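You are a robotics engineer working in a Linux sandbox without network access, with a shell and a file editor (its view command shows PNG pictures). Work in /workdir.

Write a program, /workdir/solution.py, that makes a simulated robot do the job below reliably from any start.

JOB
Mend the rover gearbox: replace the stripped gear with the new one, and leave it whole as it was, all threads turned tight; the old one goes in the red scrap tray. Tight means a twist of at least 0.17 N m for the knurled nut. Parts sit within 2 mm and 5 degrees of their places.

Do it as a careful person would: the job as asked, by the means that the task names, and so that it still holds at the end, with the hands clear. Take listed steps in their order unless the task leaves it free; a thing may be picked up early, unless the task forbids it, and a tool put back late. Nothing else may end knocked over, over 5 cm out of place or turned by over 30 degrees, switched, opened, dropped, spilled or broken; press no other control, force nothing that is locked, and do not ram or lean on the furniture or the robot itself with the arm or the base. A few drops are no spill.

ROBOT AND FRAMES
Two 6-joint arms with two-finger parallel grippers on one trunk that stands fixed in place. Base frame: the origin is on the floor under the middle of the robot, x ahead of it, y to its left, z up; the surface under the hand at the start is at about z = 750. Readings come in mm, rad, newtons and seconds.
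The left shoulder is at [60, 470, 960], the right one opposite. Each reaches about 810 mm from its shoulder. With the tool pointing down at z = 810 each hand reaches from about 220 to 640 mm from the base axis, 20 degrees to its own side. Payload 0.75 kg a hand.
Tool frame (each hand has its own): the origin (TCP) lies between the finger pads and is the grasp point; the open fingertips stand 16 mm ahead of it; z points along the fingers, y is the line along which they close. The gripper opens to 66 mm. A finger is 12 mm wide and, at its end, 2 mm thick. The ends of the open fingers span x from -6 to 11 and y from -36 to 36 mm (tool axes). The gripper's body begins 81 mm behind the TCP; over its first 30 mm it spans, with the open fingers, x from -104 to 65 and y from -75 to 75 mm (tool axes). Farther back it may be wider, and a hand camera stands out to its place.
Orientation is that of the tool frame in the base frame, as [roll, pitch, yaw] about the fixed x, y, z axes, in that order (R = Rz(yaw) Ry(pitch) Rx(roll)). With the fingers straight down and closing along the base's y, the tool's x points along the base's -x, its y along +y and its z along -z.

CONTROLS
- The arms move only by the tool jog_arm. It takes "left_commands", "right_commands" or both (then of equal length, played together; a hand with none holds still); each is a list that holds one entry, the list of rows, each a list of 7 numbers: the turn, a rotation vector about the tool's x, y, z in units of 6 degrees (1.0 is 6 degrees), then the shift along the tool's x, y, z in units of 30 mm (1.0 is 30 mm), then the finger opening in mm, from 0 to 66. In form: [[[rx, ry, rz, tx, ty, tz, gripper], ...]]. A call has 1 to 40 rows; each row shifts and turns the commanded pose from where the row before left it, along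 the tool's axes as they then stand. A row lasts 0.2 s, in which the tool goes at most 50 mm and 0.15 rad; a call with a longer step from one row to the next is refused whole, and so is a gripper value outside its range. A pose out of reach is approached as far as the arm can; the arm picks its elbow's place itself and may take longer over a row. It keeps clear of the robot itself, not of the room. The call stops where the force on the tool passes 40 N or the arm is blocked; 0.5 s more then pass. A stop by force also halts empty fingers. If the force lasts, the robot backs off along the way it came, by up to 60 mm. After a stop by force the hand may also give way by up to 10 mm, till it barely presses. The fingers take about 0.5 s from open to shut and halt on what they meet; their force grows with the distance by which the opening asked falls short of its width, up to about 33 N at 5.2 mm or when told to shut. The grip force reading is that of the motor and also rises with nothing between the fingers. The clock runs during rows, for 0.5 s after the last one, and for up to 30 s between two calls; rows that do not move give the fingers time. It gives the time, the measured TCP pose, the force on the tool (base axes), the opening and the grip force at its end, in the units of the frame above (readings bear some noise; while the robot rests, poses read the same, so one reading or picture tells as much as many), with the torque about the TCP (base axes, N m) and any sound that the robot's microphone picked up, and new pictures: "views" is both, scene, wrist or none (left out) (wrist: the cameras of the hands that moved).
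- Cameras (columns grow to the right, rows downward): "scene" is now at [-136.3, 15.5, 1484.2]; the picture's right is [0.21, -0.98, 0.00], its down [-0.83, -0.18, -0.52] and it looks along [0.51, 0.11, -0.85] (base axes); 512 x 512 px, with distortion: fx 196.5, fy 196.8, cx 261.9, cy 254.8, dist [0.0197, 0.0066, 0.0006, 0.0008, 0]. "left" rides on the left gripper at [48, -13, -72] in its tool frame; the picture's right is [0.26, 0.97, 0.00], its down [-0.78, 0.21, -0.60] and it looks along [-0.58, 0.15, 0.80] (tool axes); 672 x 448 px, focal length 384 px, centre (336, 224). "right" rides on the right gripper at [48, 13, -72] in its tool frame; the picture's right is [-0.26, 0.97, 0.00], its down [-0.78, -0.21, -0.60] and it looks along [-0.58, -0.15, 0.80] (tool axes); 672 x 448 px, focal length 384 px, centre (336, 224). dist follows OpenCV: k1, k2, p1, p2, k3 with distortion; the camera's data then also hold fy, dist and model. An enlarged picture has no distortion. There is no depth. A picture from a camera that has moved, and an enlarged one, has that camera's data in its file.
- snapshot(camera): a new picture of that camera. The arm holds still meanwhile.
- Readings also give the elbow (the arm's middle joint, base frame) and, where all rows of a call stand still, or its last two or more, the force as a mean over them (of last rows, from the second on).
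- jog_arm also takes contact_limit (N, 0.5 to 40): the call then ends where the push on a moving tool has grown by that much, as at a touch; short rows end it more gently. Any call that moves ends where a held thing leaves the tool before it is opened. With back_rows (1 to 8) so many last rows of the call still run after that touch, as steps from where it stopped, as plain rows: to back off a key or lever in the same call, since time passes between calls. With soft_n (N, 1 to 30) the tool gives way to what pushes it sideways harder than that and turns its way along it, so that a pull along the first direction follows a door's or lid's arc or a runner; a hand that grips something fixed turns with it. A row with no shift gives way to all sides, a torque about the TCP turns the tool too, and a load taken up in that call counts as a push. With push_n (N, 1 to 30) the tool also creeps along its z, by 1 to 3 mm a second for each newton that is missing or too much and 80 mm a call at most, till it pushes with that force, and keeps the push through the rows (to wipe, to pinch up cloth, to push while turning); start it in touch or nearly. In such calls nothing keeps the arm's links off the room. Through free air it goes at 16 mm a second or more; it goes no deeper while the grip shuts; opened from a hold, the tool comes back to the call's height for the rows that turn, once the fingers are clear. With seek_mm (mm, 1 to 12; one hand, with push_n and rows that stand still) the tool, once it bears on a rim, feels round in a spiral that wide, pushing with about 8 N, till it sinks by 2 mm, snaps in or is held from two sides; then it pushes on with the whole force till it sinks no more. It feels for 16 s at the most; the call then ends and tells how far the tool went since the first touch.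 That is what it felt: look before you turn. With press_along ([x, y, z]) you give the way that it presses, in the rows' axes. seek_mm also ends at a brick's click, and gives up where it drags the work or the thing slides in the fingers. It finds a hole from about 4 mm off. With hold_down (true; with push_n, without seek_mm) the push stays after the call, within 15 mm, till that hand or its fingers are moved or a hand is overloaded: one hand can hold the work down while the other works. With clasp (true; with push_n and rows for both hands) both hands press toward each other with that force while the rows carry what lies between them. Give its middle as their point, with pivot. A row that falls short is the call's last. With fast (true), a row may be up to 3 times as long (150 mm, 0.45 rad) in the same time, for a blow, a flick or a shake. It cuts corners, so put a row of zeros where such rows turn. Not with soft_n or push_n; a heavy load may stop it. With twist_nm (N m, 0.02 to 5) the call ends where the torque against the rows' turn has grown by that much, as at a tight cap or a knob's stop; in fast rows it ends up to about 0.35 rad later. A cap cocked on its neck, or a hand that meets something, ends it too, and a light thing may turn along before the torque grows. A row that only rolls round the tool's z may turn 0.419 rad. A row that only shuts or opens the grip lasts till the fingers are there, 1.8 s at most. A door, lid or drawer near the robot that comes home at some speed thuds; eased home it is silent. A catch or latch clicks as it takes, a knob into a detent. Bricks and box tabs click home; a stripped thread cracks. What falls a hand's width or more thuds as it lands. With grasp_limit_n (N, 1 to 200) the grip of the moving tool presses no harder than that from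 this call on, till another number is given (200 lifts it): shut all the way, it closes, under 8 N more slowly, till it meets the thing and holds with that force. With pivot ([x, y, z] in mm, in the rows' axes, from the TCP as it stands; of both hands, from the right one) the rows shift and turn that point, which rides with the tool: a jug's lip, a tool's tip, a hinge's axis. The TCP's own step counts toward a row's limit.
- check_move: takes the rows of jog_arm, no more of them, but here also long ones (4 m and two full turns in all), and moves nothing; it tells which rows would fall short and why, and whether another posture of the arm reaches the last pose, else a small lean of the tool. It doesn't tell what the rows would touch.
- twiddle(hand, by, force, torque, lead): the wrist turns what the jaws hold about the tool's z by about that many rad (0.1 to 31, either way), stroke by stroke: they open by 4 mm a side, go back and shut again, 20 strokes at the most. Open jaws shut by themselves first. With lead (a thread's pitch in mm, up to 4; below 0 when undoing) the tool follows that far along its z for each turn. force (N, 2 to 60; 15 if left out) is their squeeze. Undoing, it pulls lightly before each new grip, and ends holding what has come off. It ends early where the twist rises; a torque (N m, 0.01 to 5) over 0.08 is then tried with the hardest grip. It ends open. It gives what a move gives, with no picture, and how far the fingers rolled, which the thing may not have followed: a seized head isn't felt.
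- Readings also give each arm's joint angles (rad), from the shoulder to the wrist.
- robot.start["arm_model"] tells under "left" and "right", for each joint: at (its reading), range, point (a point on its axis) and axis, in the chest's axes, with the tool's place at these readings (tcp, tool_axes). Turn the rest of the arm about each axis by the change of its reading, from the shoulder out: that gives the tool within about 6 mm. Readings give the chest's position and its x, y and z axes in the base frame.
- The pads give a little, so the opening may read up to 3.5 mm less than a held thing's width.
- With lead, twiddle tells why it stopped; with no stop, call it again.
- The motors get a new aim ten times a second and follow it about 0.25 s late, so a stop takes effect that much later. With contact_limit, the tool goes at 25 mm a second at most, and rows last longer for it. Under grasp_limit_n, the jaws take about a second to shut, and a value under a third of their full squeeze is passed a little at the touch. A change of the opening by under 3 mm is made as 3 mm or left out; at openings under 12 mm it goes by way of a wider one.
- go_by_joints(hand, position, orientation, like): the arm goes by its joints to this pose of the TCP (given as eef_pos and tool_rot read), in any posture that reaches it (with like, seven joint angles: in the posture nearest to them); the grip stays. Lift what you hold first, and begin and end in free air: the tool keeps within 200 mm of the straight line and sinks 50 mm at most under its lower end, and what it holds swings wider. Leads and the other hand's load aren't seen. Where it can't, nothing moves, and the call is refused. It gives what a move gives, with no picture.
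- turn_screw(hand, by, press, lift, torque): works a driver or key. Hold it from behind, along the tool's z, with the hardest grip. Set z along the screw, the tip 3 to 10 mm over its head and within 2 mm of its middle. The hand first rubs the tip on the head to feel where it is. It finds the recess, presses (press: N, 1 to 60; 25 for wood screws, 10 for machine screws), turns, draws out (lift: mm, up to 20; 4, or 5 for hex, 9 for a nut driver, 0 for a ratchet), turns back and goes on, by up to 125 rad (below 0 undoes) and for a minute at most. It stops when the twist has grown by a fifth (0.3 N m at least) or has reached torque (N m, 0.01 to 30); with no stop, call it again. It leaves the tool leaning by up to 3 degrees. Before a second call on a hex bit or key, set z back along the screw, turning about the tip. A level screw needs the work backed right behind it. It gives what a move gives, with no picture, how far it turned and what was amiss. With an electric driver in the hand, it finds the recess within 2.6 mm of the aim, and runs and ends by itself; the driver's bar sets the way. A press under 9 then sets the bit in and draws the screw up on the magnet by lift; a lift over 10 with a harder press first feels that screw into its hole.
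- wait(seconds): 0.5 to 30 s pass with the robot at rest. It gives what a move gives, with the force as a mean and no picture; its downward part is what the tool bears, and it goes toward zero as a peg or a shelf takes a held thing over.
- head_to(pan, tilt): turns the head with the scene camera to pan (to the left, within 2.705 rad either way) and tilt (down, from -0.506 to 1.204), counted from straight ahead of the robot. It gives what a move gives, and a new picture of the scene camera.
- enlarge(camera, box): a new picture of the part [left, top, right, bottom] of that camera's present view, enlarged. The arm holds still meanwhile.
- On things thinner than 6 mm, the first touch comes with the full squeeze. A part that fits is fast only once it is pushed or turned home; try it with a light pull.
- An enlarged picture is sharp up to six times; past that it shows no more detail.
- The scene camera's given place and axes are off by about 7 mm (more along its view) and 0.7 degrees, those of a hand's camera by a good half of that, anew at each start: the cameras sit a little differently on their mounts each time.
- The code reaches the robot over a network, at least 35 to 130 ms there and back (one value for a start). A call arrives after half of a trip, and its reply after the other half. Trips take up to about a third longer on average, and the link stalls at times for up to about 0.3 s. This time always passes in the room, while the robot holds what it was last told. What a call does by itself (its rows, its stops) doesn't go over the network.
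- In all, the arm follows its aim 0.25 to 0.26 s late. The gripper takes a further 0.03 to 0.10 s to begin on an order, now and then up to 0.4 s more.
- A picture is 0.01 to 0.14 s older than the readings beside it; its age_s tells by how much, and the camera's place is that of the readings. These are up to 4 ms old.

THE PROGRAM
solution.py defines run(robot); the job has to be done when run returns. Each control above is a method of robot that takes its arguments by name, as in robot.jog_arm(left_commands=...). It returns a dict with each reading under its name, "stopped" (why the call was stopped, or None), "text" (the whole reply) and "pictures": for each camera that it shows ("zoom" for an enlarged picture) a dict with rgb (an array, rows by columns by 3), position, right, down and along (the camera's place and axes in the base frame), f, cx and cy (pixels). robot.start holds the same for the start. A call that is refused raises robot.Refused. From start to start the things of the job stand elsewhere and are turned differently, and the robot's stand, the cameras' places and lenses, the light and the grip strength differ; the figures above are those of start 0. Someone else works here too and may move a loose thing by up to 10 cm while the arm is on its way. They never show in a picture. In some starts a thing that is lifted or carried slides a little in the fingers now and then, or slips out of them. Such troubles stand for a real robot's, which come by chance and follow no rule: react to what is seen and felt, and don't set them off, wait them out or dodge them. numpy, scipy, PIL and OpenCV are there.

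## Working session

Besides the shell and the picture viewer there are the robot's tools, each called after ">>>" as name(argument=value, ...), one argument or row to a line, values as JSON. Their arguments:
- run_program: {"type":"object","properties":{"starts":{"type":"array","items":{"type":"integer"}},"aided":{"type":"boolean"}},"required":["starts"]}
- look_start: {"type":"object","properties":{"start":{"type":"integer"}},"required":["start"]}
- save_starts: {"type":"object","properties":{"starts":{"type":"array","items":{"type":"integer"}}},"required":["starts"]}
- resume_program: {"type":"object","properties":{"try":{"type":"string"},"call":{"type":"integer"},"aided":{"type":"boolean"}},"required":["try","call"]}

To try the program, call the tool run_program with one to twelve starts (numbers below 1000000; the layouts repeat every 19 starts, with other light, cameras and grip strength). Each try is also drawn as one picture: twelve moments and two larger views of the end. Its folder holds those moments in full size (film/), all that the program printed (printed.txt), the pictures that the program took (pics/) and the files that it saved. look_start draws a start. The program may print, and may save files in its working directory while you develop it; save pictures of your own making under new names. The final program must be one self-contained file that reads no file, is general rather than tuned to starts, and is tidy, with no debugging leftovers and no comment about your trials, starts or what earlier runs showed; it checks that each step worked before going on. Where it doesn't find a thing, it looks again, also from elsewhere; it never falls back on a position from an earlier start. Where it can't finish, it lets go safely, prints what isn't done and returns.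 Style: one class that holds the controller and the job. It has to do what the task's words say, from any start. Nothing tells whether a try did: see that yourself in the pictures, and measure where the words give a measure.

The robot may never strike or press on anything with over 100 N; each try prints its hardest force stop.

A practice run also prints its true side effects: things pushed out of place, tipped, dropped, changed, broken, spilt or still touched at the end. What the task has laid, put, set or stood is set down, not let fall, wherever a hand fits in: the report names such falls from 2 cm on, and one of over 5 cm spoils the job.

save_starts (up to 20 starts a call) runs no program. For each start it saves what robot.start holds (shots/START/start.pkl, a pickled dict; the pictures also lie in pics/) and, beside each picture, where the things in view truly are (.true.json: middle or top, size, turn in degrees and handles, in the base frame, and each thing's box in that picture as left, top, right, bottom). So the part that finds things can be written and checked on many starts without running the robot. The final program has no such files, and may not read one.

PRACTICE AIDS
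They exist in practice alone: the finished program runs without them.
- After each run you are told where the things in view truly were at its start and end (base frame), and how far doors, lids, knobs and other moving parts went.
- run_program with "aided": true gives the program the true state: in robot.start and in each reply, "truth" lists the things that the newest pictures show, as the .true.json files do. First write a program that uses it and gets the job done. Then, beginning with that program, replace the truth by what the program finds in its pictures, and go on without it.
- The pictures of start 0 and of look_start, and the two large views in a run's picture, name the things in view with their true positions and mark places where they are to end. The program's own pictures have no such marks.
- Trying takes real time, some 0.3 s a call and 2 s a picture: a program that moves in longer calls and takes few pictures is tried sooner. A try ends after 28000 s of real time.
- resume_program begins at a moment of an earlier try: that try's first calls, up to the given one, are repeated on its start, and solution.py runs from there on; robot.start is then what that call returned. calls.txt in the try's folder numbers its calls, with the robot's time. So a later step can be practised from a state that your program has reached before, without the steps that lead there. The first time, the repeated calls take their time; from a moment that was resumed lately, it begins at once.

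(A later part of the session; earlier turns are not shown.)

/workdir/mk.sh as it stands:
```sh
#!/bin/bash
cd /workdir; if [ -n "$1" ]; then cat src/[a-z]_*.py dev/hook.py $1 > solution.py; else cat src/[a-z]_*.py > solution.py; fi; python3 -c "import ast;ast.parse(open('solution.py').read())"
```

```bash
cd /workdir; sed -n 1,330p src/e_job.py
```

```text
    # -------------------------------------------------------------------------------------- looking

    def overview(self, points):
        """An enlarged picture from the head that takes in these points."""
        pixels = project(self.head, apply(inverse(self.base @ self.head.camera), points))
        middle, half = (pixels.min(0) + pixels.max(0)) / 2, np.ptp(pixels, axis=0).max() / 2
        box = np.clip(np.r_[middle - half, middle + half], 0, 511)
        view = view_of(self.call("enlarge", camera="scene", box=[int(edge) for edge in box])["pictures"]["zoom"])
        view.camera, view.from_head = self.base @ view.camera, True
        return view

    def survey(self):
        """The table round the gearbox as the head sees it, with the empty hands out of the way."""
        for arm in self.arms:
            if not arm.held:
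                self.park(arm)
        return self.overview(SURVEY_AREA)

    def look(self, arm):
        """Take a picture with a hand, and learn from it how the hand holds its part and where the hand is."""
        picture = self.call("snapshot", camera=arm.name)["pictures"][arm.name]
        fingers = [hull(piece) for piece in finger_corners(self.gap(arm))]
        view = view_of(picture, moved_solids(inverse(arm.mount), fingers, 1.0))
        if arm.held:
            self.measure_hold(arm, view)
            view.screens += moved_solids(inverse(arm.mount) @ arm.held.in_hand, arm.held.shape.solids, 2.0)
        self.anchor(arm, view)
        view.camera = self.tool(arm) @ arm.mount
        return view

    def measure_hold(self, arm, view):
        """A held part can slide along the pads and turn about the line between them."""
        part = arm.held
        expected = inverse(arm.mount) @ part.in_hand
        pads = inverse(part.in_hand) @ frame(place=(part.shape.pad, 0, PAD_Z))
        for scale in (1, 4):
            doubt = spread((0.008, 0.03 * scale, 0.01), (1.5 * scale, 0.5, 1.5 * scale))
            doubt = moved_doubt(pads, doubt) + spread((0, 0, 0.06 * (part.shape is GEAR)), 0)
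            fit = best_fit(view, part.shape, expected, doubt, tries=20 * scale)
            if fit.share > 0.36:
                part.in_hand = arm.mount @ fit.pose
                break

    def among_others(self, view, thing):
        """The view with all other things as screens, so that none of them is taken for this one."""
        solids = self.gearbox(thing).solids
        for other in self.things:
            if other.state == "loose" and other is not thing and other is not self.tray:
                solids = solids + moved_solids(other.pose, other.shape.solids, 6.0)
        screens = view.screens + moved_solids(inverse(view.camera), solids, 0.3)
        return SimpleNamespace(**{**vars(view), "screens": screens})

    def fit_near(self, view, thing, place, doubt, form=None, tries=24):
        """Fit a thing near a place; the result's pose is in the gearbox's frame."""
        form, expected, view = form or thing.shape, inverse(view.camera) @ place, self.among_others(view, thing)
        if form.lying:
            doubt = doubt + moved_doubt(form.ends[0], spread((0, 0, TOOTH / 2), 0))
        starts = () if form.round else search_slab(view, form, expected, doubt)
        fit = best_fit(view, form, expected, doubt, starts, tries)
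        enough = fit.support > (12 if form is TRAY and fit.share > 0.7 else min(40, 0.15 * len(form.edges)))
        fit.good = enough and fit.share > (0.24 if form.lying else 0.28 if form.round or view.from_head else 0.35)
        if fit.good and form is GEAR:
            fit.good = material(view, fit.pose) == ("brass" if thing is self.old_gear else "plastic")
        fit.shape, fit.pose = form, view.camera @ fit.pose
        if form.lying:
            x, y, _ = -(fit.pose @ form.ends[0])[:3, 2]
            fit.pose = upright(*apply(fit.pose, UP * form.grip) - UP * form.grip, np.arctan2(y, x))
        if view.from_head:
            eye = view.camera[:3, 3]
            fit.pose[:3, 3] = eye + (fit.pose[:3, 3] - eye) * eye[2] / (eye[2] - fit.pose[2, 3])
        return fit

    def search(self, view, thing, levels=(0,)):
        """All good fits of a thing in a picture, on the table or at other levels on the gearbox."""
        view, fits = self.among_others(view, thing), []
        middle, forms = ((-40, 40), [thing.kind]) if view.from_head else (view.camera[:2, 3], thing.forms)
        for form, level in product(forms, levels):
            if form.lying:
                fits += [self.fit_lying(view, thing, place, form)
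                         for place in lumps(view, form, middle, 350) if not level]
                continue
            places = (bores(view, form, level, middle, 350) if form.round
                      else patches(view, form, level, middle, 400)[:3])
            doubt = spread((0.008, 0.008, 0.15), (2, 2, 4) if form.round else (12, 12, 6))
            fits += [self.fit_near(view, thing, place @ upright(0, 0, 0, yaw), doubt, form)
                     for place, yaw in product(places, np.arange(0, form.period - 0.1, np.pi))
                     if place[0, 3] < LEAFLET_X + 20 and (not level or (abs(place[:2, 3]) < (30, 86)).all())]
        return [fit for fit in fits if fit.good and fit.evidence > 5]

    def fit_lying(self, view, thing, place, form):
        """Fit a nut or gear that lies on its side about a place, whichever way it points."""
        doubt, middle = spread((0.008, 0.008, 0.15), (5, 5, 2)), frame(place=-form.edges[:, :3].mean(0) * (1, 1, 0))
        fits = [self.fit_near(view, thing, place @ upright(0, 0, 0, yaw) @ middle, doubt, form)
                for yaw in np.arange(0, 6.2, np.pi / 6)]
        fit = max(fits, key=lambda each: each.evidence)
        fit.good = fit.good and shows_bore(view, form, inverse(view.camera) @ fit.pose)
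        return fit

    def note(self, thing, fits):
        """Take the best fit as a loose thing's pose, upright if in doubt, and tell whether there was one."""
        fits = [fit for fit in fits if fit.good]
        if fits:
            fit = max(fits, key=lambda each: each.evidence + 4 * (each.shape is thing.kind))
            thing.state, thing.shape, thing.pose = "loose", fit.shape, upright(*fit.pose[:3, 3], yaw_of(fit.pose))
        return bool(fits)

    def spot(self, view, thing):
        """Measure a loose thing anew. A part that has fallen may not stand as it seemed to from afar,
        and the long edges of a cover or tray that has been moved may still fit where it was."""
        doubt = spread((0.008, 0.008, 0.1), (4, 4, 3))
        fit = self.fit_near(view, thing, thing.pose, doubt, tries=200 if thing.shape.lying else 24)
        in_doubt = len(thing.forms) > 1 and not thing.shape.lying if thing.kind.round else fit.share < 0.6
        return self.note(thing, [fit] + (self.search(view, thing) if in_doubt else []))

    def spot_on_pins(self, view, part):
        doubt = spread((0.03, 0.03, 0.1 if part.shape is GEAR else 0.03), 4)
        fits = [self.fit_near(view, part, shifted(part.seat, UP * rise), doubt)
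                for rise in np.arange(0, part.shape.entry + 3, 5)]
        fit = max(fits, key=lambda each: (each.good, each.merit))
        if fit.good and (part is self.cover or np.linalg.norm((fit.pose - part.seat)[:2, 3]) < 4):
            part.state, part.pose = "on pins", fit.pose
        return part.state == "on pins"

    def look_from(self, x, y, yaw):
        """A picture from above this place, or None if no hand is free to go there."""
        pose = pointing_down((x, y, TRAVEL_Z + 20), yaw)
        distances = {arm.name: np.linalg.norm(apply(self.base, arm.chain.shoulder)[:2] - (x, y)) for arm in self.arms}
        for arm in sorted(self.arms, key=lambda each: distances[each.name]):
            other_is_empty = not any(each.held for each in self.arms if each is not arm)
            if len(arm.sights) > 1 and other_is_empty and self.within_lean(arm, pose, 0.45):
                self.make_way(arm)
                self.travel(arm, pose)
                return self.look(arm)
        return None

    def find(self, thing):
        """Look for a thing on its pins if it was last seen there, then with the head, then with the hands."""
        thing.shape, last = thing.kind, thing.pose
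        if thing.state == "lost" and last[2, 3] > 40 and np.linalg.norm((last - thing.seat)[:2, 3]) < 40:
            view = self.look_from(-45, thing.seat[1, 3], 0)
            if view and self.spot_on_pins(view, thing):
                return
        sightings = sorted(self.search(self.survey(), thing), key=lambda fit: -fit.evidence)
        if thing is self.tray and self.note(thing, sightings):
            return
        fits, yaw = [], (0.0, -0.7, 0.7)[thing.searches % 3]
        thing.searches += 1
        likely = [fit.pose for fit in sightings if fit.evidence > 0.6 * sightings[0].evidence][:2] + [last]
        likely = [(place[0, 3] - 45 * np.cos(yaw), place[1, 3] - 45 * np.sin(yaw), yaw) for place in likely]
        for lookout in likely + LOOKOUTS:
            view = self.look_from(*lookout)
            fits += self.search(view, thing, (0, 65, 80, NUT_Z)) if view else []
            if any(fit.evidence > min(24, 0.09 * len(fit.shape.edges)) for fit in fits):
                break
        if not self.note(thing, fits):
            thing.state = "lost"
            if self.may_have_tipped(thing):
                raise RuntimeError(f"the {thing.name} was not found")
            self.find(thing)

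    def may_have_tipped(self, thing):
        """From now on look for a thing in all the ways that it can lie, and tell whether that was done before."""
        before, thing.forms = thing.forms, [thing.kind, *thing.kind.tipped]
        return len(before) == len(thing.forms)

    # ------------------------------------------------------------------------------------- planning

    def obstacles(self, part, place):
        """What a hand has to keep clear of when it holds a part at a place off the gearbox."""
        top = 114 if self.cover.state == "seated" else 107
        leaflet = np.array([[-0.98, 0, 0.2, 0.98 * max(LEAFLET_X, place[0, 3] + 70)]])
        solids = [HOUSING.solids[0], block(28, 84, 0, 102), leaflet] + moved_solids(self.base, [PLATFORM])
        solids += [post(y, 13, 0, top) for y in (-STUD_Y, AXLE_Y, STUD_Y)]
        for thing in self.things:
            if thing.state == "loose" and thing is not part:
                solids += moved_solids(thing.pose, TRAY_WALLS if thing is self.tray else thing.shape.solids)
        return solids

    def stance(self, arm, part, place, in_hand, room=4.0, spare=6.0):
        """The best tool pose that has the part at this place, with so much room and reach to spare, or None."""
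        form, bearing = part.shape, self.toward(arm, place[:3, 3])
        poses = [place @ upright(0, 0, 0, yaw) @ inverse(in_hand) for yaw in np.arange(0, 6.2, form.period)]
        seated = place[2, 3] > 40
        outward = spare * np.array([np.cos(bearing), np.sin(bearing), 0]) + UP * (form.entry + 6 if seated else 12)
        hand, solids, best = hand_points(form.opening), self.obstacles(part, place), None
        for pose in sorted(poses, key=lambda each: abs(wrapped(yaw_of(each) - bearing))):
            joints = self.joints_for(arm, shifted(pose, outward))
            if joints is not None and joints[4] > STRAIGHT_WRIST + spare / 100 and abs(joints[3]) < 1.6 + spare / 100:
                clearance = np.inf if seated else distance_to(apply(pose, hand), solids).min()
                if clearance > room:
                    best, room = pose, clearance + 1
                if clearance > 14:
                    break
        return best

    def plan(self, part, places, arms=None, leans=LEANS):
        """The arm and the first hold, by these leans, with which a part can be held at each of these places."""
        for lean, arm in product(leans, arms or self.arms):
            turns = (0, np.pi) if part.shape.lying and lean not in ASLANT else (np.pi * (lean < 0),)
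            for turn in (-np.pi / 2 * arm.side, np.pi / 2 * arm.side) if part is self.cover else turns:
                in_hand = holding(part.shape, lean, turn)
                if len(arm.sights) > 1 and all(self.stance(arm, part, place, in_hand) is not None for place in places):
                    return arm, in_hand
        return None, None

    def can_take(self, part, places, arms=None, leans=LEANS):
        return self.plan(part, places, arms, leans)[0] is not None

    def free_spot(self, view, arm, part, in_hand, keep_clear=(), suits=lambda place: True):
        """The nearest place of bare table where the hand can set a part down."""
        room, places = elbow_room(view, (-40, 50), 340, 4.0)
        others = [(thing.pose, thing.shape) for thing in self.things if thing.state == "loose" and thing is not part]
        for pose, form in others + list(keep_clear):
            distance = distance_to(places.reshape(-1, 3), moved_solids(pose, form.solids))
            room = np.minimum(room, distance.reshape(room.shape) - 10)
        if part is self.cover:
            room = cv2.erode(room, np.ones((1, 35)), borderValue=0) - 4
        places, room = places[::3, ::3].reshape(-1, 3), room[::3, ::3].ravel()
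        cost = np.hypot(places[:, 0] + 90, places[:, 1] - 150 * arm.side) + 15 * np.maximum(0, 52 - room)
        for k in np.argsort(cost):
            for yaw in (0,) if part.shape is part.kind else self.toward(arm, places[k]) + np.array([1.3, -1.3]):
                place = upright(*places[k], yaw)
                roomy = room[k] > 32 and places[k, 0] < 60
                if roomy and self.stance(arm, part, place, in_hand, 10) is not None and suits(place):
                    return place
        raise RuntimeError(f"there is no room on the table for the {part.name}")

    # ------------------------------------------------------------------------------------- handling

    def refresh(self, view, part):
        """Measure the pose of a part that is about to be taken, or has just been let go."""
        if part.state == "loose":
            seen = self.spot(view, part)
        else:
            tilt, rise = (0.005, 1.0) if part.state == "seated" else (0.02, 2.5)
            doubt = spread((tilt, tilt, 0.1 if part.shape is GEAR else 0.01), (1, 1, rise))
            fit = self.fit_near(view, part, part.pose, doubt)
            if not fit.good:
                fit = self.fit_near(view, part, part.pose, doubt + spread(0.01, 3), tries=80)
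            seen = fit.good
            if seen:
                part.pose = fit.pose
        if not seen:
            part.state = "lost"
            raise LookupError(f"the {part.name} is not where it was")

    def reach_for(self, arm, part, in_hand):
        """Bring the open fingers round a part, looking again on the way."""
        self.make_way(arm)
        arm.grip = part.shape.opening
        for height in (45, 10, 0):
            before, form = part.pose, part.shape
            grasp = self.stance(arm, part, upright(*part.pose[:3, 3], yaw_of(part.pose)), in_hand, 0, -10)
            if grasp is None:
                raise LookupError(f"the {part.name} cannot be taken as planned")
            pose = shifted(grasp, height * (-grasp[:3, 2] if form.lying else UP))
            if height > 10:
                self.travel(arm, pose)
            else:
                self.approach(arm, pose, 0.6 + 0.2 * height)
            if height:
                self.refresh(self.look(arm), part)
            if np.linalg.norm((part.pose - before)[:2, 3]) > 14:
                part.state = "lost"
                raise LookupError(f"the {part.name} has been moved")
            if part.shape is not form:
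                raise LookupError(f"the {part.name} does not lie as it seemed to")

    def shut_on(self, arm, part):
        """Shut the fingers, check that the part is between them, and note how it lies there."""
        self.jog(arm, self.easing_rows(arm) + self.grip_rows(arm, 0))
        if abs(self.gap(arm) - part.shape.width + 1) > 4:
            self.jog(arm, self.release_rows(arm, part.shape))
            self.lift(arm, 50, 15)
            raise LookupError(f"the fingers missed the {part.name}")
        part.in_hand = inverse(self.tool(arm)) @ part.pose
        part.in_hand[1, 3] -= apply(part.in_hand, (0, 0, part.shape.grip))[1]

    def take(self, arm, part, in_hand):
        self.reach_for(arm, part, in_hand)
        self.shut_on(arm, part)
        rise = 20 if part.state == "loose" else part.shape.entry + 8
        if part is self.old_gear and part.state != "loose":
            self.new_gear.seat = upright(0, AXLE_Y, GEAR_Z, yaw_of(part.pose))
        arm.held, part.state = part, "held"
        self.lift(arm, rise)
        self.look(arm)

    def fetch(self, part, goals, arms=None, leans=LEANS):
        """Take a part so that it can be put at the goals, by way of another place on the table if need be."""
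        arm, in_hand = self.plan(part, [part.pose, *goals], arms, leans)
        if arm is None:
            self.put_aside(part, lambda place: self.can_take(part, [place, *goals], arms, leans))
            raise LookupError(f"the {part.name} has to be taken anew")
        self.take(arm, part, in_hand)
        return arm

    def turn_up(self, part):
        """Give a tipped part a quarter turn: the hand takes it leaning one way and sets it down leaning the other."""
        view, arm = self.survey(), self.fetch(part, [], leans=ASLANT if part.shape.lying else -ASLANT)
        lean = np.copysign(ASLANT[0], part.in_hand[0, 2])
        part.shape = part.kind if part.shape.lying else part.kind.tipped[-1]
        part.in_hand = holding(part.shape, lean, np.pi * (lean > 0))
        place = self.free_spot(view, arm, part, part.in_hand, [], lambda at: self.can_take(part, [at], leans=ASLANT))
        pose = self.stance(arm, part, place, part.in_hand)
        self.travel(arm, shifted(pose, UP * 45))
        self.approach(arm, shifted(pose, UP * 20), 3)
        self.lower(arm, pose, 14)
        self.release(arm, "lost")

    def release(self, arm, state):
        part, pose = arm.held, self.tool(arm) @ arm.held.in_hand
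        arm.held, part.state, part.pose = None, state, upright(*pose[:3, 3], yaw_of(pose))
        self.jog(arm, self.release_rows(arm, part.shape))
        self.lift(arm, 35, 15)

    def let_go(self, arm, state):
        """Open the fingers, rise clear of the part and see how it has come to rest."""
        part = arm.held
        self.release(arm, state)
        self.refresh(self.look(arm), part)

    def carry(self, arm, place, height):
        """Bring the held part to this height over a place, and take a picture from there."""
        self.travel(arm, shifted(self.placing(arm, place), UP * height))
        return self.look(arm)

    def placing(self, arm, place):
        """The tool pose that has the held part at a place."""
        part = arm.held
```

```bash
cd /workdir; sed -n 331,640p src/e_job.py
```

```text
        if part.shape is NUT and place is part.seat:
            pose = self.over_stud(arm, shifted(place, UP * 6), -STROKE)
            return shifted(pose, (place - pose @ part.in_hand)[:3, 3])
        pose = self.stance(arm, part, place, part.in_hand, -2, -3 if place is part.seat else -15)
        if pose is None:
            raise LookupError(f"the {part.name} has turned in the fingers")
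        return pose

    def set_down(self, arm, place):
        self.carry(arm, place, 40)
        pose = self.placing(arm, place)
        self.approach(arm, shifted(pose, UP * 13), 3)
        self.lower(arm, pose, 14)
        self.let_go(arm, "loose")

    def line_up(self, arm):
        """Bring the held part just above its pins, and return the tool pose that would seat it."""
        part = arm.held
        self.carry(arm, part.seat, part.shape.entry + 25)
        self.approach(arm, shifted(self.placing(arm, part.seat), UP * (part.shape.entry + 5)), 1.5)
        self.look(arm)
        pose = self.placing(arm, part.seat)
        self.approach(arm, shifted(pose, UP * (part.shape.entry + 4)), 0.5)
        return pose

    def slide_home(self, arm, pose):
        """Work the held gear or cover down over its pins, and tell whether it got to its seat."""
        part = arm.held
        left = self.lower(arm, pose)
        if left > part.shape.entry - 4:
            self.feel_for_hole(arm)
            pose = shifted(pose, (self.tool(arm) - pose)[:3, 3] * (0.5, 0.5, 0))
            left = self.lower(arm, pose)
        for effort in (1, 2, 3, 3):
            if not 3 < left < part.shape.entry - 2:
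                break
            swing, lead = effort * (0.02 if part is self.cover else 0.1), 2 + 3 * effort
            self.move(arm, *[
                turned_about((0, AXLE_Y, 0), swing * np.sin(2 * angle))
                @ shifted(pose, (effort * np.sin(angle), effort * np.sin(3 * angle), max(left - lead, -3)))
                for angle in np.linspace(0, 2 * np.pi, 19)])
            left = self.lower(arm, pose, lead=lead)
        return left < 5

    # ------------------------------------------------------------------------------------- the nuts

    def over_stud(self, arm, place, roll):
        """The tool pose that holds a nut at a place on its stud, with the wrist at this angle.
        It leans as far as a whole stroke needs."""
        above = upright(*place[:3, 3] + UP * 4, self.toward(arm, place[:3, 3]))
        joints = self.reaching(arm, above @ inverse(holding(NUT, 0)))
        turn = turned_about((NUT.pad, 0, 0), roll - self.roll_of(arm, joints))
        return shifted(self.tool(arm, joints), -UP * 4) @ turn

    def nut_arm(self, nut):
        """The arm that stands most upright over a nut's stud."""
        arms = [arm for arm in self.arms
                if len(arm.sights) > 1 and self.within_lean(arm, shifted(nut.seat, UP * 25), 0.3)]
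        if not arms:
            raise RuntimeError(f"neither hand reaches the {nut.name}")
        return min(arms, key=lambda arm: round(tilt_of(self.over_stud(arm, nut.seat, 0)), 3))

    def grip_nut(self, arm, nut, roll):
        """Grip a nut on its stud afresh, with the wrist at this angle and the fingertips clear of the cover."""
        self.make_way(arm)
        if np.linalg.norm((self.tool(arm) - nut.seat)[:2, 3]) > 12:
            arm.grip = NUT.opening
            self.travel(arm, shifted(self.over_stud(arm, nut.pose, 0), UP * 35))
            self.refresh(self.look(arm), nut)
        higher = UP * np.clip(2.5 - nut.undone / (2 * np.pi), 0, 2)
        clear = self.reaching(arm, self.over_stud(arm, nut.pose, 0)) + BACK_OFF
        rows = self.release_rows(arm, NUT) + self.rows_to(arm, np.r_[clear[:5], arm.goal[5]])
        self.jog(arm, rows + self.roll_rows(arm, roll))
        for within in (2.0, 2.3, 2.6, 3.0):
            self.approach(arm, self.over_stud(arm, shifted(nut.pose, higher), roll), 1.2, 3)
            self.refresh(self.look(arm), nut)
            if np.linalg.norm((self.tool(arm) - self.over_stud(arm, shifted(nut.pose, higher), roll))[:3, 3]) < within:
                break
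        self.shut_on(arm, nut)

    def turn_nut(self, arm, nut, roll, step=0.41, **options):
        """Turn the gripped nut about its own axis, and tell whether the wrist got to this angle."""
        pivot = np.clip(apply(nut.in_hand, (0, 0, NUT.grip)), (0, -0.5, 0), (5, 0.5, 16))
        before = self.roll_of(arm, self.joints(arm))
        done = self.jog(arm, self.roll_rows(arm, min(roll, STROKE), step, pivot), pivot=pivot.tolist(), **options)
        nut.undone -= self.roll_of(arm, self.joints(arm)) - before
        nut.pose = shifted(nut.seat, UP * np.clip(nut.undone, 0, THREAD) / (2 * np.pi))
        return done

    def comes_off(self, arm, nut):
        """Pull lightly at the gripped nut, and keep it in the hand if it follows."""
        arm.held = nut
        if self.lift(arm, 10, 4) < 4.5:
            arm.held, nut.state = None, "on pins"
            return False
        nut.state = "held"
        self.lift(arm, 15)
        return True

    def unscrew(self, arm, nut):
        """Undo a nut in strokes, and end with it in the hand."""
        nut.state = "on pins"
        for _ in range(14):
            self.grip_nut(arm, nut, STROKE)
            self.turn_nut(arm, nut, -STROKE)
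            if nut.undone > THREAD - 1.5 and self.comes_off(arm, nut):
                self.jog(arm, self.roll_rows(arm, 0))
                self.look(arm)
                return
        raise RuntimeError(f"the {nut.name} does not come off")

    def start_thread(self, arm, nut):
        """Set the held nut on its stud and turn it under a light push until the thread holds it."""
        for _ in range(4):
            pose = self.line_up(arm)
            off_centre = np.linalg.norm(apply(nut.in_hand, (0, 0, NUT.grip)) - (NUT.pad, 0, PAD_Z))
            if tilt_of(nut.in_hand) > 0.1 or off_centre > 4:
                raise LookupError(f"the {nut.name} has slid in the fingers")
            self.lower(arm, shifted(pose, UP * 6), 2)
            nut.undone = THREAD
            self.turn_nut(arm, nut, 0, 0.25)
            self.turn_nut(arm, nut, STROKE)
            if not self.comes_off(arm, nut):
                return
        raise LookupError(f"the thread of the {nut.name} does not catch")

    def run_down(self, arm, nut):
        """Turn a nut down, quickly while it is surely free and then slowly until it is tight.
        If it gets tight sooner than the thread's length has it, a second grip has to confirm that."""
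        drag, stall = [0.06], np.inf
        for _ in range(16):
            self.grip_nut(arm, nut, -STROKE)
            gap = self.gap(arm)
            if 1.5 < nut.undone < stall - 0.7 and self.turn_nut(arm, nut, nut.undone - 1.3 - STROKE, twist_nm=0.2):
                drag.append(self.twist(arm))
            if self.tighten(arm, nut, np.median(drag), gap):
                if nut.undone < 0.7 or nut.undone > stall - 0.7:
                    self.jog(arm, self.release_rows(arm, NUT))
                    self.lift(arm, 30, 15)
                    return
                stall = nut.undone
        raise RuntimeError(f"the {nut.name} does not get tight")

    def tighten(self, arm, nut, drag, gap):
        """Use the rest of a stroke to tighten a nut, and tell whether that was enough. One reading of the twist needs a
        wide margin; where the fingers slip before that, a lasting twist will do with a narrow one.
        Drag is what the twist reads while the nut runs free, and gap the opening of a sound grip."""
        while self.roll_of(arm, arm.goal) < STROKE - 0.05:
            start, twists = self.roll_of(arm, arm.goal), []
            while self.roll_of(arm, arm.goal) < STROKE and len(twists) < 24 and (len(twists) < 4 or max(twists) > 0.08):
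                self.turn_nut(arm, nut, self.roll_of(arm, arm.goal) + 0.03)
                twists.append(self.twist(arm) - drag)
                if self.gap(arm) < gap - 1.2:
                    return False
                if twists[-1] > TIGHT + 0.1:
                    return True
            if len(twists) == 24 and np.convolve(twists, np.ones(6) / 6).max() > TIGHT + 0.02:
                return True
            self.turn_nut(arm, nut, STROKE, 0.06, twist_nm=0.1)
            if self.roll_of(arm, arm.goal) < start + 0.03:
                break
        return False

    # ------------------------------------------------------------------------------------ the steps

    def get_ready(self):
        for arm in self.arms:
            self.measure_mount(arm)
        for arm in self.arms:
            self.park(arm)
        self.find_gearbox()
        for arm in self.arms[::-1]:
            self.get_bearings(arm)
        self.find(self.tray)
        self.find(self.new_gear)

    def put_aside(self, part, suits=lambda place: True):
        """Lay a part on a free place of the table, from wherever it is."""
        view, arm = self.survey(), next((arm for arm in self.arms if arm.held is part), None)
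        if arm:
            self.set_down(arm, self.free_spot(view, arm, part, part.in_hand))
        elif part.shape is NUT and part.state != "loose":
            arm, for_cover = self.nut_arm(part), []
            if self.cover.state == "seated":
                hand, in_hand = self.plan(self.cover, [self.cover.pose])
                for_cover = [(self.free_spot(view, hand, self.cover, in_hand), COVER)]
            place = self.free_spot(view, arm, part, holding(NUT, 0), for_cover)
            self.unscrew(arm, part)
            self.set_down(arm, place)
        else:
            arm, in_hand = self.plan(part, [part.pose], leans=np.r_[LEANS, -LEANS[1:], ASLANT])
            if arm is None:
                raise RuntimeError(f"neither hand reaches the {part.name}")
            place = self.free_spot(view, arm, part, in_hand, suits=suits)
            self.take(arm, part, in_hand)
            self.set_down(arm, place)

    def take_off(self, part):
        if part.state != "loose":
            self.put_aside(part)

    def in_tray(self, gear):
        off_centre = np.abs((inverse(self.tray.pose) @ gear.pose)[:2, 3])
        return gear.state == "loose" and (off_centre < np.subtract(TRAY.half, 15)).all()

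    def scrap(self, gear):
        self.find(self.tray)
        if self.in_tray(gear) and (gear.shape is not GEAR or not self.can_take(gear, [gear.pose])):
            return
        arm = self.fetch(gear, [shifted(self.tray.pose, UP * TRAY_FLOOR)])
        if not self.spot(self.carry(arm, shifted(self.tray.pose, UP * TRAY_FLOOR), 80), self.tray):
            self.carry(arm, gear.seat, 70)
            self.find(self.tray)
        self.set_down(arm, shifted(self.tray.pose, UP * TRAY_FLOOR))
        if not self.in_tray(gear):
            raise LookupError("the old gear is not in the tray")

    def put_in(self, part):
        """Fit the new gear or the cover."""
        arm = self.fetch(part, [part.seat])
        for _ in range(4):
            pose = self.line_up(arm)
            if self.slide_home(arm, pose):
                self.let_go(arm, "on pins")
                return self.check_seat(part)
            self.lift(arm, pose[2, 3] + part.shape.entry + 10 - self.tool(arm)[2, 3])
        raise LookupError(f"the {part.name} does not go in")

    def screw_on(self, nut):
        arm = self.nut_arm(nut)
        if nut.state == "loose":
            self.fetch(nut, [], [arm], LEANS[:3])
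        elif nut.undone > THREAD - 5:
            self.unscrew(arm, nut)
        if arm.held:
            self.start_thread(arm, nut)
        self.run_down(arm, nut)
        self.refresh(self.look(arm), nut)
        if nut.undone > 9 and nut.pose[2, 3] > NUT_Z + 1.2:
            nut.undone += 2 * np.pi
            self.unscrew(arm, nut)
            raise LookupError(f"the {nut.name} jammed on its thread")
        self.check_seat(nut)
        nut.undone = 0.0

    def check_seat(self, part):
        if part.pose[2, 3] - part.seat[2, 3] > (5 if part.shape is GEAR else 3) or tilt_of(part.pose) > 0.06:
            raise LookupError(f"the {part.name} does not sit right")
        part.state, part.pose = "seated", part.seat

    def check_tray(self, gear):
        self.find(self.tray)
        self.find(gear)
        if not self.in_tray(gear):
            self.persist(self.scrap, gear)

    def persist(self, step, part):
        """Do a step, and begin it again whenever its part turns out to be elsewhere."""
        for _ in range(12):
            try:
                if part.state == "held":
                    self.put_aside(part)
                if part.state == "lost":
                    self.find(part)
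                if part.shape is part.kind or (part is self.old_gear and self.in_tray(part)):
                    return step(part)
                self.turn_up(part)
            except LookupError as trouble:
                print(f"Trying again: {trouble}.")
        raise RuntimeError(f"the {part.name} could not be handled")

    def withdraw(self):
        """Set down whatever is still held, let go, and take both hands clear."""
        for arm in sorted(self.arms, key=lambda each: each.parked):
            with suppress(LookupError, RuntimeError):
                if arm.held:
                    self.put_aside(arm.held)
            with suppress(LookupError, RuntimeError):
                if arm.held:
                    tool = self.tool(arm)
                    self.lower(arm, shifted(tool, -UP * tool[2, 3]))
            arm.held = None
            with suppress(RuntimeError):
                if self.gap(arm) < OPEN - 5:
                    self.jog(arm, self.easing_rows(arm) + self.grip_rows(arm, min(OPEN, self.gap(arm) + 20)))
                self.park(arm)

    def mend(self):
        steps = [(self.take_off, part, f"taking off the {part.name}") for part in (*self.nuts, self.cover)]
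        steps += [(self.scrap, self.old_gear, "putting the old gear in the tray")]
        steps += [(self.put_in, part, f"fitting the {part.name}") for part in (self.new_gear, self.cover)]
        steps += [(self.screw_on, nut, f"screwing on the {nut.name}") for nut in self.nuts]
        # Tightening one nut takes load off the other, so they are gone over by turns.
        steps += [(self.screw_on, nut, f"going over the {nut.name} again") for nut in (*self.nuts, self.nuts[0])]
        steps += [(self.check_tray, self.old_gear, "checking the tray")]
        try:
            self.get_ready()
            while steps:
                self.persist(*steps[0][:2])
                steps.pop(0)
            print("The gearbox is mended, and the old gear is in the scrap tray.")
        except Exception as trouble:
            print(f"Stopped, because {trouble}. Not done: {', '.join(step[2] for step in steps)}.")
        self.withdraw()


def run(robot):
    GearboxRepair(robot).mend()
```

```bash
cd /workdir; ./mk.sh; cp solution.py final_v2.py; python3 -m pyflakes solution.py 2>/dev/null; awk 'length>120' solution.py | wc -l; wc solution.py
```

```text
1
 1586  9890 82723 solution.py
```

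>>> run_program(
  starts=[127,128,129,130,131,132,133,134,135,136,137,138],
)

```text
start 127: the program ran to its end; ended at 926 s after 482 calls; force stops 0; side effects: none; picture: runs/039_start127/film.png
truly, at the start (base frame, mm): double gear middle [420.0, 110.0, 827.0], turned -90.0 degrees; new gear middle [298.0, 51.0, 767.0], turned -118.0 degrees; gearbox cover middle [420.0, 95.0, 844.0], turned -90.0 degrees; knurled nut middle [420.0, 167.0, 856.0], turned -90.0 degrees; knurled nut middle [420.0, 23.0, 856.0], turned -90.0 degrees; stripped gear middle [422.0, 75.0, 844.0], turned -90.0 degrees; red scrap tray top [365.0, -110.0, 754.0], turned 132.0 degrees; scrap tray middle [365.0, -110.0, 765.0], turned 132.0 degrees; red jumper lead middle [461.0, 297.0, 752.0]; leaflet middle [620.0, 20.0, 883.0], turned -91.0 degrees
truly, at the end (base frame, mm): double gear middle [420.0, 110.0, 827.0], turned -90.0 degrees; new gear middle [420.0, 75.0, 845.0], turned -105.0 degrees; gearbox cover middle [420.0, 95.0, 844.0], turned -90.0 degrees; knurled nut middle [420.0, 167.0, 856.0], turned 54.0 degrees; knurled nut middle [420.0, 23.0, 856.0], turned 59.0 degrees; stripped gear middle [369.0, -112.0, 771.0], turned -85.0 degrees; red scrap tray top [365.0, -110.0, 754.0], turned 132.0 degrees; black jumper lead middle [405.0, 540.0, 752.0]; red jumper lead middle [461.0, 297.0, 752.0]; scrap tray middle [365.0, -110.0, 765.0], turned 132.0 degrees
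The gearbox is mended, and the old gear is in the scrap tray.

start 128: the program ran to its end; ended at 967 s after 517 calls; force stops 0; side effects: none; picture: runs/039_start128/film.png
truly, at the start (base frame, mm): double gear middle [420.0, 110.0, 827.0], turned -90.0 degrees; new gear middle [342.0, 138.0, 767.0], turned -127.0 degrees; gearbox cover middle [420.0, 95.0, 844.0], turned -90.0 degrees; knurled nut middle [420.0, 167.0, 856.0], turned -90.0 degrees; knurled nut middle [420.0, 23.0, 856.0], turned -90.0 degrees; stripped gear middle [422.0, 75.0, 844.0], turned -90.0 degrees; red scrap tray top [361.0, -67.0, 754.0], turned 134.0 degrees; scrap tray middle [361.0, -67.0, 765.0], turned 134.0 degrees; red jumper lead middle [461.0, 296.0, 752.0]; leaflet middle [622.0, 77.0, 883.0], turned -93.0 degrees
truly, at the end (base frame, mm): double gear middle [420.0, 110.0, 827.0], turned -92.0 degrees; new gear middle [420.0, 75.0, 844.0], turned 180.0 degrees; gearbox cover middle [421.0, 95.0, 844.0], turned -90.0 degrees; knurled nut middle [420.0, 167.0, 856.0], turned 43.0 degrees; knurled nut middle [420.0, 23.0, 856.0], turned -89.0 degrees; stripped gear middle [363.0, -64.0, 771.0], turned -83.0 degrees; red scrap tray top [361.0, -67.0, 754.0], turned 134.0 degrees; black jumper lead middle [405.0, 540.0, 752.0]; red jumper lead middle [461.0, 296.0, 752.0]; scrap tray middle [361.0, -67.0, 765.0], turned 134.0 degrees
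Trying again: the right nut is not where it was.
Trying again: the right nut has to be taken anew.
The gearbox is mended, and the old gear is in the scrap tray.

start 129: the program ran to its end; ended at 1173 s after 601 calls; force stops 0; side effects: none; picture: runs/039_start129/film.png
truly, at the start (base frame, mm): double gear middle [470.0, 110.0, 827.0], turned -90.0 degrees; new gear middle [391.0, 57.0, 767.0], turned 91.0 degrees; gearbox cover middle [470.0, 95.0, 844.0], turned -90.0 degrees; knurled nut middle [470.0, 167.0, 856.0], turned -90.0 degrees; knurled nut middle [470.0, 23.0, 856.0], turned -90.0 degrees; stripped gear middle [472.0, 75.0, 844.0], turned -90.0 degrees; red scrap tray top [391.0, -129.0, 754.0], turned -81.0 degrees; scrap tray middle [391.0, -129.0, 765.0], turned -81.0 degrees; red jumper lead middle [511.0, 297.0, 752.0]; leaflet middle [692.0, 132.0, 883.0], turned -81.0 degrees
truly, at the end (base frame, mm): double gear middle [470.0, 110.0, 827.0], turned -90.0 degrees; new gear middle [470.0, 76.0, 844.0], turned 60.0 degrees; gearbox cover middle [469.0, 96.0, 844.0], turned -90.0 degrees; knurled nut middle [470.0, 167.0, 856.0], turned 43.0 degrees; knurled nut middle [470.0, 23.0, 856.0], turned 36.0 degrees; stripped gear middle [395.0, -128.0, 771.0], turned -118.0 degrees; red scrap tray top [391.0, -129.0, 754.0], turned -81.0 degrees; black jumper lead middle [455.0, 540.0, 752.0]; red jumper lead middle [511.0, 297.0, 752.0]; scrap tray middle [391.0, -129.0, 765.0], turned -81.0 degrees
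Trying again: the right nut has slid in the fingers.
The gearbox is mended, and the old gear is in the scrap tray.

start 130: the program ran to its end; ended at 916 s after 482 calls; force stops 0; side effects: none; picture: runs/039_start130/film.png
truly, at the start (base frame, mm): double gear middle [420.0, 110.0, 827.0], turned -90.0 degrees; new gear middle [308.0, 124.0, 767.0], turned -109.0 degrees; gearbox cover middle [420.0, 95.0, 844.0], turned -90.0 degrees; knurled nut middle [420.0, 167.0, 856.0], turned -90.0 degrees; knurled nut middle [420.0, 23.0, 856.0], turned -90.0 degrees; stripped gear middle [422.0, 75.0, 844.0], turned -90.0 degrees; red scrap tray top [372.0, -114.0, 754.0], turned -111.0 degrees; scrap tray middle [372.0, -114.0, 765.0], turned -111.0 degrees; leaflet middle [626.0, 86.0, 883.0], turned -88.0 degrees; red jumper lead middle [461.0, 297.0, 752.0]
truly, at the end (base frame, mm): double gear middle [420.0, 110.0, 827.0], turned -90.0 degrees; new gear middle [420.0, 76.0, 844.0], turned -75.0 degrees; gearbox cover middle [420.0, 95.0, 844.0], turned -90.0 degrees; knurled nut middle [420.0, 167.0, 856.0], turned 68.0 degrees; knurled nut middle [420.0, 23.0, 856.0], turned 75.0 degrees; stripped gear middle [375.0, -118.0, 771.0], turned -119.0 degrees; red scrap tray top [372.0, -114.0, 754.0], turned -111.0 degrees; black jumper lead middle [405.0, 540.0, 752.0]; red jumper lead middle [461.0, 297.0, 752.0]; scrap tray middle [372.0, -114.0, 765.0], turned -111.0 degrees
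The gearbox is mended, and the old gear is in the scrap tray.

start 131: the program ran to its end; ended at 999 s after 520 calls; force stops 0; side effects: none; picture: runs/039_start131/film.png
truly, at the start (base frame, mm): double gear middle [370.0, 10.0, 827.0], turned -90.0 degrees; new gear middle [231.0, 14.0, 767.0], turned 154.0 degrees; gearbox cover middle [370.0, -5.0, 844.0], turned -90.0 degrees; knurled nut middle [370.0, 67.0, 856.0], turned -90.0 degrees; knurled nut middle [370.0, -77.0, 856.0], turned -90.0 degrees; stripped gear middle [372.0, -25.0, 844.0], turned -90.0 degrees; red scrap tray top [361.0, -239.0, 754.0], turned -86.0 degrees; scrap tray middle [361.0, -239.0, 765.0], turned -86.0 degrees; red jumper lead middle [411.0, 196.0, 752.0]; leaflet middle [612.0, -30.0, 883.0], turned -91.0 degrees; black jumper lead middle [355.0, 440.0, 752.0]
truly, at the end (base frame, mm): double gear middle [370.0, 10.0, 827.0], turned -87.0 degrees; new gear middle [370.0, -25.0, 844.0], turned 26.0 degrees; gearbox cover middle [369.0, -5.0, 844.0], turned -90.0 degrees; knurled nut middle [370.0, 67.0, 856.0], turned -5.0 degrees; knurled nut middle [370.0, -77.0, 856.0], turned 50.0 degrees; stripped gear middle [368.0, -234.0, 771.0], turned -79.0 degrees; red scrap tray top [361.0, -239.0, 754.0], turned -86.0 degrees; black jumper lead middle [355.0, 440.0, 752.0]; scrap tray middle [361.0, -239.0, 765.0], turned -86.0 degrees; red jumper lead middle [411.0, 196.0, 752.0]
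The gearbox is mended, and the old gear is in the scrap tray.

start 132: the program ran to its end; ended at 1160 s after 573 calls; force stops 0; side effects: none; picture: runs/039_start132/film.png
truly, at the start (base frame, mm): double gear middle [470.0, 60.0, 827.0], turned -90.0 degrees; new gear middle [373.0, -178.0, 767.0], turned 75.0 degrees; gearbox cover middle [470.0, 45.0, 844.0], turned -90.0 degrees; knurled nut middle [470.0, 117.0, 856.0], turned -90.0 degrees; knurled nut middle [470.0, -27.0, 856.0], turned -90.0 degrees; stripped gear middle [472.0, 25.0, 844.0], turned -90.0 degrees; red scrap tray top [497.0, -153.0, 754.0], turned -86.0 degrees; red jumper lead middle [511.0, 247.0, 752.0]; scrap tray middle [497.0, -153.0, 765.0], turned -86.0 degrees; leaflet middle [687.0, -26.0, 883.0], turned -92.0 degrees
truly, at the end (base frame, mm): double gear middle [470.0, 60.0, 827.0], turned -90.0 degrees; new gear middle [470.0, 25.0, 844.0], turned 90.0 degrees; gearbox cover middle [470.0, 46.0, 844.0], turned -90.0 degrees; knurled nut middle [470.0, 117.0, 856.0], turned 76.0 degrees; knurled nut middle [470.0, -27.0, 856.0], turned 67.0 degrees; stripped gear middle [498.0, -153.0, 771.0], turned -139.0 degrees; red scrap tray top [497.0, -153.0, 754.0], turned -86.0 degrees; black jumper lead middle [455.0, 490.0, 752.0]; red jumper lead middle [511.0, 247.0, 752.0]; scrap tray middle [497.0, -153.0, 765.0], turned -86.0 degrees
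The gearbox is mended, and the old gear is in the scrap tray.

start 133: the program ran to its end; ended at 1039 s after 533 calls; force stops 0; side effects: none; picture: runs/039_start133/film.png
truly, at the start (base frame, mm): double gear middle [420.0, 110.0, 827.0], turned -90.0 degrees; new gear middle [372.0, -147.0, 767.0], turned -156.0 degrees; gearbox cover middle [420.0, 95.0, 844.0], turned -90.0 degrees; knurled nut middle [420.0, 167.0, 856.0], turned -90.0 degrees; knurled nut middle [420.0, 23.0, 856.0], turned -90.0 degrees; stripped gear middle [422.0, 75.0, 844.0], turned -90.0 degrees; red scrap tray top [300.0, -9.0, 754.0], turned 9.0 degrees; scrap tray middle [300.0, -9.0, 765.0], turned 9.0 degrees; red jumper lead middle [461.0, 296.0, 752.0]; leaflet middle [656.0, 168.0, 883.0], turned -92.0 degrees; black jumper lead middle [405.0, 540.0, 752.0]
truly, at the end (base frame, mm): double gear middle [420.0, 110.0, 827.0], turned -88.0 degrees; new gear middle [420.0, 76.0, 844.0], turned -151.0 degrees; gearbox cover middle [420.0, 95.0, 844.0], turned -90.0 degrees; knurled nut middle [420.0, 167.0, 856.0], turned 70.0 degrees; knurled nut middle [420.0, 23.0, 856.0], turned 47.0 degrees; stripped gear middle [301.0, -8.0, 771.0], turned -103.0 degrees; red scrap tray top [300.0, -9.0, 754.0], turned 9.0 degrees; black jumper lead middle [405.0, 540.0, 752.0]; red jumper lead middle [461.0, 296.0, 752.0]
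Trying again: the new gear is not where it was.
The gearbox is mended, and the old gear is in the scrap tray.

start 134: the program ran to its end; ended at 962 s after 496 calls; force stops 0; side effects: none; picture: runs/039_start134/film.png
truly, at the start (base frame, mm): double gear middle [370.0, 60.0, 827.0], turned -90.0 degrees; new gear middle [222.0, -113.0, 767.0], turned -33.0 degrees; gearbox cover middle [370.0, 45.0, 844.0], turned -90.0 degrees; knurled nut middle [370.0, 117.0, 856.0], turned -90.0 degrees; knurled nut middle [370.0, -27.0, 856.0], turned -90.0 degrees; stripped gear middle [372.0, 25.0, 844.0], turned -90.0 degrees; red scrap tray top [354.0, -150.0, 754.0], turned -86.0 degrees; scrap tray middle [354.0, -150.0, 765.0], turned -86.0 degrees; red jumper lead middle [411.0, 246.0, 752.0]; leaflet middle [603.0, 142.0, 883.0], turned -89.0 degrees; black jumper lead middle [355.0, 490.0, 752.0]
truly, at the end (base frame, mm): double gear middle [370.0, 60.0, 827.0], turned -90.0 degrees; new gear middle [370.0, 25.0, 844.0], turned -151.0 degrees; gearbox cover middle [371.0, 44.0, 844.0], turned -90.0 degrees; knurled nut middle [370.0, 117.0, 856.0], turned 72.0 degrees; knurled nut middle [370.0, -27.0, 856.0], turned 56.0 degrees; stripped gear middle [355.0, -152.0, 771.0], turned -94.0 degrees; red scrap tray top [354.0, -150.0, 754.0], turned -86.0 degrees; black jumper lead middle [355.0, 490.0, 752.0]; red jumper lead middle [411.0, 246.0, 752.0]; scrap tray middle [354.0, -150.0, 765.0], turned -86.0 degrees
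Trying again: the cover slipped from the fingers.
The gearbox is mended, and the old gear is in the scrap tray.

start 135: the program ran to its end; ended at 1135 s after 588 calls; force stops 1, the hardest at 40 N; side effects: none; picture: runs/039_start135/film.png
truly, at the start (base frame, mm): double gear middle [470.0, 60.0, 827.0], turned -90.0 degrees; new gear middle [385.0, 124.0, 767.0], turned -119.0 degrees; gearbox cover middle [470.0, 45.0, 844.0], turned -90.0 degrees; knurled nut middle [470.0, 117.0, 856.0], turned -90.0 degrees; knurled nut middle [470.0, -27.0, 856.0], turned -90.0 degrees; stripped gear middle [472.0, 25.0, 844.0], turned -90.0 degrees; red scrap tray top [410.0, -140.0, 754.0], turned -122.0 degrees; scrap tray middle [410.0, -140.0, 765.0], turned -122.0 degrees; red jumper lead middle [511.0, 246.0, 752.0]; leaflet middle [671.0, -16.0, 883.0], turned -92.0 degrees
truly, at the end (base frame, mm): double gear middle [470.0, 60.0, 827.0], turned -90.0 degrees; new gear middle [470.0, 25.0, 844.0], turned -135.0 degrees; gearbox cover middle [470.0, 45.0, 844.0], turned -90.0 degrees; knurled nut middle [470.0, 117.0, 856.0], turned 10.0 degrees; knurled nut middle [470.0, -27.0, 856.0], turned 109.0 degrees; stripped gear middle [413.0, -137.0, 771.0], turned -100.0 degrees; red scrap tray top [410.0, -140.0, 754.0], turned -122.0 degrees; black jumper lead middle [455.0, 490.0, 752.0]; red jumper lead middle [511.0, 246.0, 752.0]; scrap tray middle [410.0, -140.0, 765.0], turned -122.0 degrees
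Trying again: the right nut has slid in the fingers.
The gearbox is mended, and the old gear is in the scrap tray.

start 136: the program ran to its end; ended at 953 s after 491 calls; force stops 0; side effects: none; picture: runs/039_start136/film.png
truly, at the start (base frame, mm): double gear middle [420.0, 110.0, 827.0], turned -90.0 degrees; new gear middle [329.0, 107.0, 767.0], turned -88.0 degrees; gearbox cover middle [420.0, 95.0, 844.0], turned -90.0 degrees; knurled nut middle [420.0, 167.0, 856.0], turned -90.0 degrees; knurled nut middle [420.0, 23.0, 856.0], turned -90.0 degrees; stripped gear middle [422.0, 75.0, 844.0], turned -90.0 degrees; red scrap tray top [458.0, -130.0, 754.0], turned -173.0 degrees; red jumper lead middle [461.0, 296.0, 752.0]; scrap tray middle [458.0, -130.0, 765.0], turned -173.0 degrees; leaflet middle [665.0, 102.0, 883.0], turned -93.0 degrees; black jumper lead middle [405.0, 540.0, 752.0]
truly, at the end (base frame, mm): double gear middle [420.0, 110.0, 827.0], turned -93.0 degrees; new gear middle [420.0, 75.0, 844.0], turned -116.0 degrees; gearbox cover middle [420.0, 95.0, 844.0], turned -91.0 degrees; knurled nut middle [420.0, 167.0, 856.0], turned 72.0 degrees; knurled nut middle [420.0, 23.0, 856.0], turned 55.0 degrees; stripped gear middle [458.0, -128.0, 771.0], turned -136.0 degrees; red scrap tray top [458.0, -130.0, 754.0], turned -173.0 degrees; black jumper lead middle [405.0, 540.0, 752.0]; red jumper lead middle [461.0, 296.0, 752.0]; scrap tray middle [458.0, -130.0, 765.0], turned -173.0 degrees
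The gearbox is mended, and the old gear is in the scrap tray.

start 137: the program ran to its end; ended at 1008 s after 502 calls; force stops 0; side effects: none; picture: runs/039_start137/film.png
truly, at the start (base frame, mm): double gear middle [370.0, 60.0, 827.0], turned -90.0 degrees; new gear middle [281.0, 15.0, 767.0], turned -133.0 degrees; gearbox cover middle [370.0, 45.0, 844.0], turned -90.0 degrees; knurled nut middle [370.0, 117.0, 856.0], turned -90.0 degrees; knurled nut middle [370.0, -27.0, 856.0], turned -90.0 degrees; stripped gear middle [372.0, 25.0, 844.0], turned -90.0 degrees; red scrap tray top [339.0, -131.0, 754.0], turned -117.0 degrees; scrap tray middle [339.0, -131.0, 765.0], turned -117.0 degrees; red jumper lead middle [411.0, 247.0, 752.0]; leaflet middle [595.0, 129.0, 883.0], turned -88.0 degrees; black jumper lead middle [355.0, 490.0, 752.0]
truly, at the end (base frame, mm): double gear middle [370.0, 60.0, 827.0], turned -90.0 degrees; new gear middle [370.0, 25.0, 844.0], turned -165.0 degrees; gearbox cover middle [371.0, 44.0, 844.0], turned -90.0 degrees; knurled nut middle [370.0, 117.0, 856.0], turned 63.0 degrees; knurled nut middle [370.0, -27.0, 856.0], turned -71.0 degrees; stripped gear middle [344.0, -128.0, 771.0], turned -95.0 degrees; red scrap tray top [339.0, -131.0, 754.0], turned -117.0 degrees; black jumper lead middle [355.0, 490.0, 752.0]; red jumper lead middle [411.0, 247.0, 752.0]; scrap tray middle [339.0, -131.0, 765.0], turned -117.0 degrees
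The gearbox is mended, and the old gear is in the scrap tray.

start 138: the program ran to its end; ended at 892 s after 465 calls; force stops 0; side effects: none; picture: runs/039_start138/film.png
truly, at the start (base frame, mm): double gear middle [370.0, 60.0, 827.0], turned -90.0 degrees; new gear middle [296.0, 89.0, 767.0], turned 129.0 degrees; gearbox cover middle [370.0, 45.0, 844.0], turned -90.0 degrees; knurled nut middle [370.0, 117.0, 856.0], turned -90.0 degrees; knurled nut middle [370.0, -27.0, 856.0], turned -90.0 degrees; stripped gear middle [372.0, 25.0, 844.0], turned -90.0 degrees; red scrap tray top [266.0, -95.0, 754.0], turned -103.0 degrees; scrap tray middle [266.0, -95.0, 765.0], turned -103.0 degrees; red jumper lead middle [411.0, 247.0, 752.0]; leaflet middle [622.0, 12.0, 883.0], turned -92.0 degrees
truly, at the end (base frame, mm): double gear middle [370.0, 60.0, 827.0], turned -90.0 degrees; new gear middle [370.0, 25.0, 844.0], turned 75.0 degrees; gearbox cover middle [370.0, 45.0, 844.0], turned -90.0 degrees; knurled nut middle [370.0, 117.0, 856.0], turned 65.0 degrees; knurled nut middle [370.0, -27.0, 856.0], turned 49.0 degrees; stripped gear middle [270.0, -96.0, 771.0], turned -51.0 degrees; red scrap tray top [266.0, -95.0, 754.0], turned -103.0 degrees; black jumper lead middle [355.0, 490.0, 752.0]; red jumper lead middle [411.0, 247.0, 752.0]; scrap tray middle [266.0, -95.0, 765.0], turned -103.0 degrees
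The gearbox is mended, and the old gear is in the scrap tray.
```

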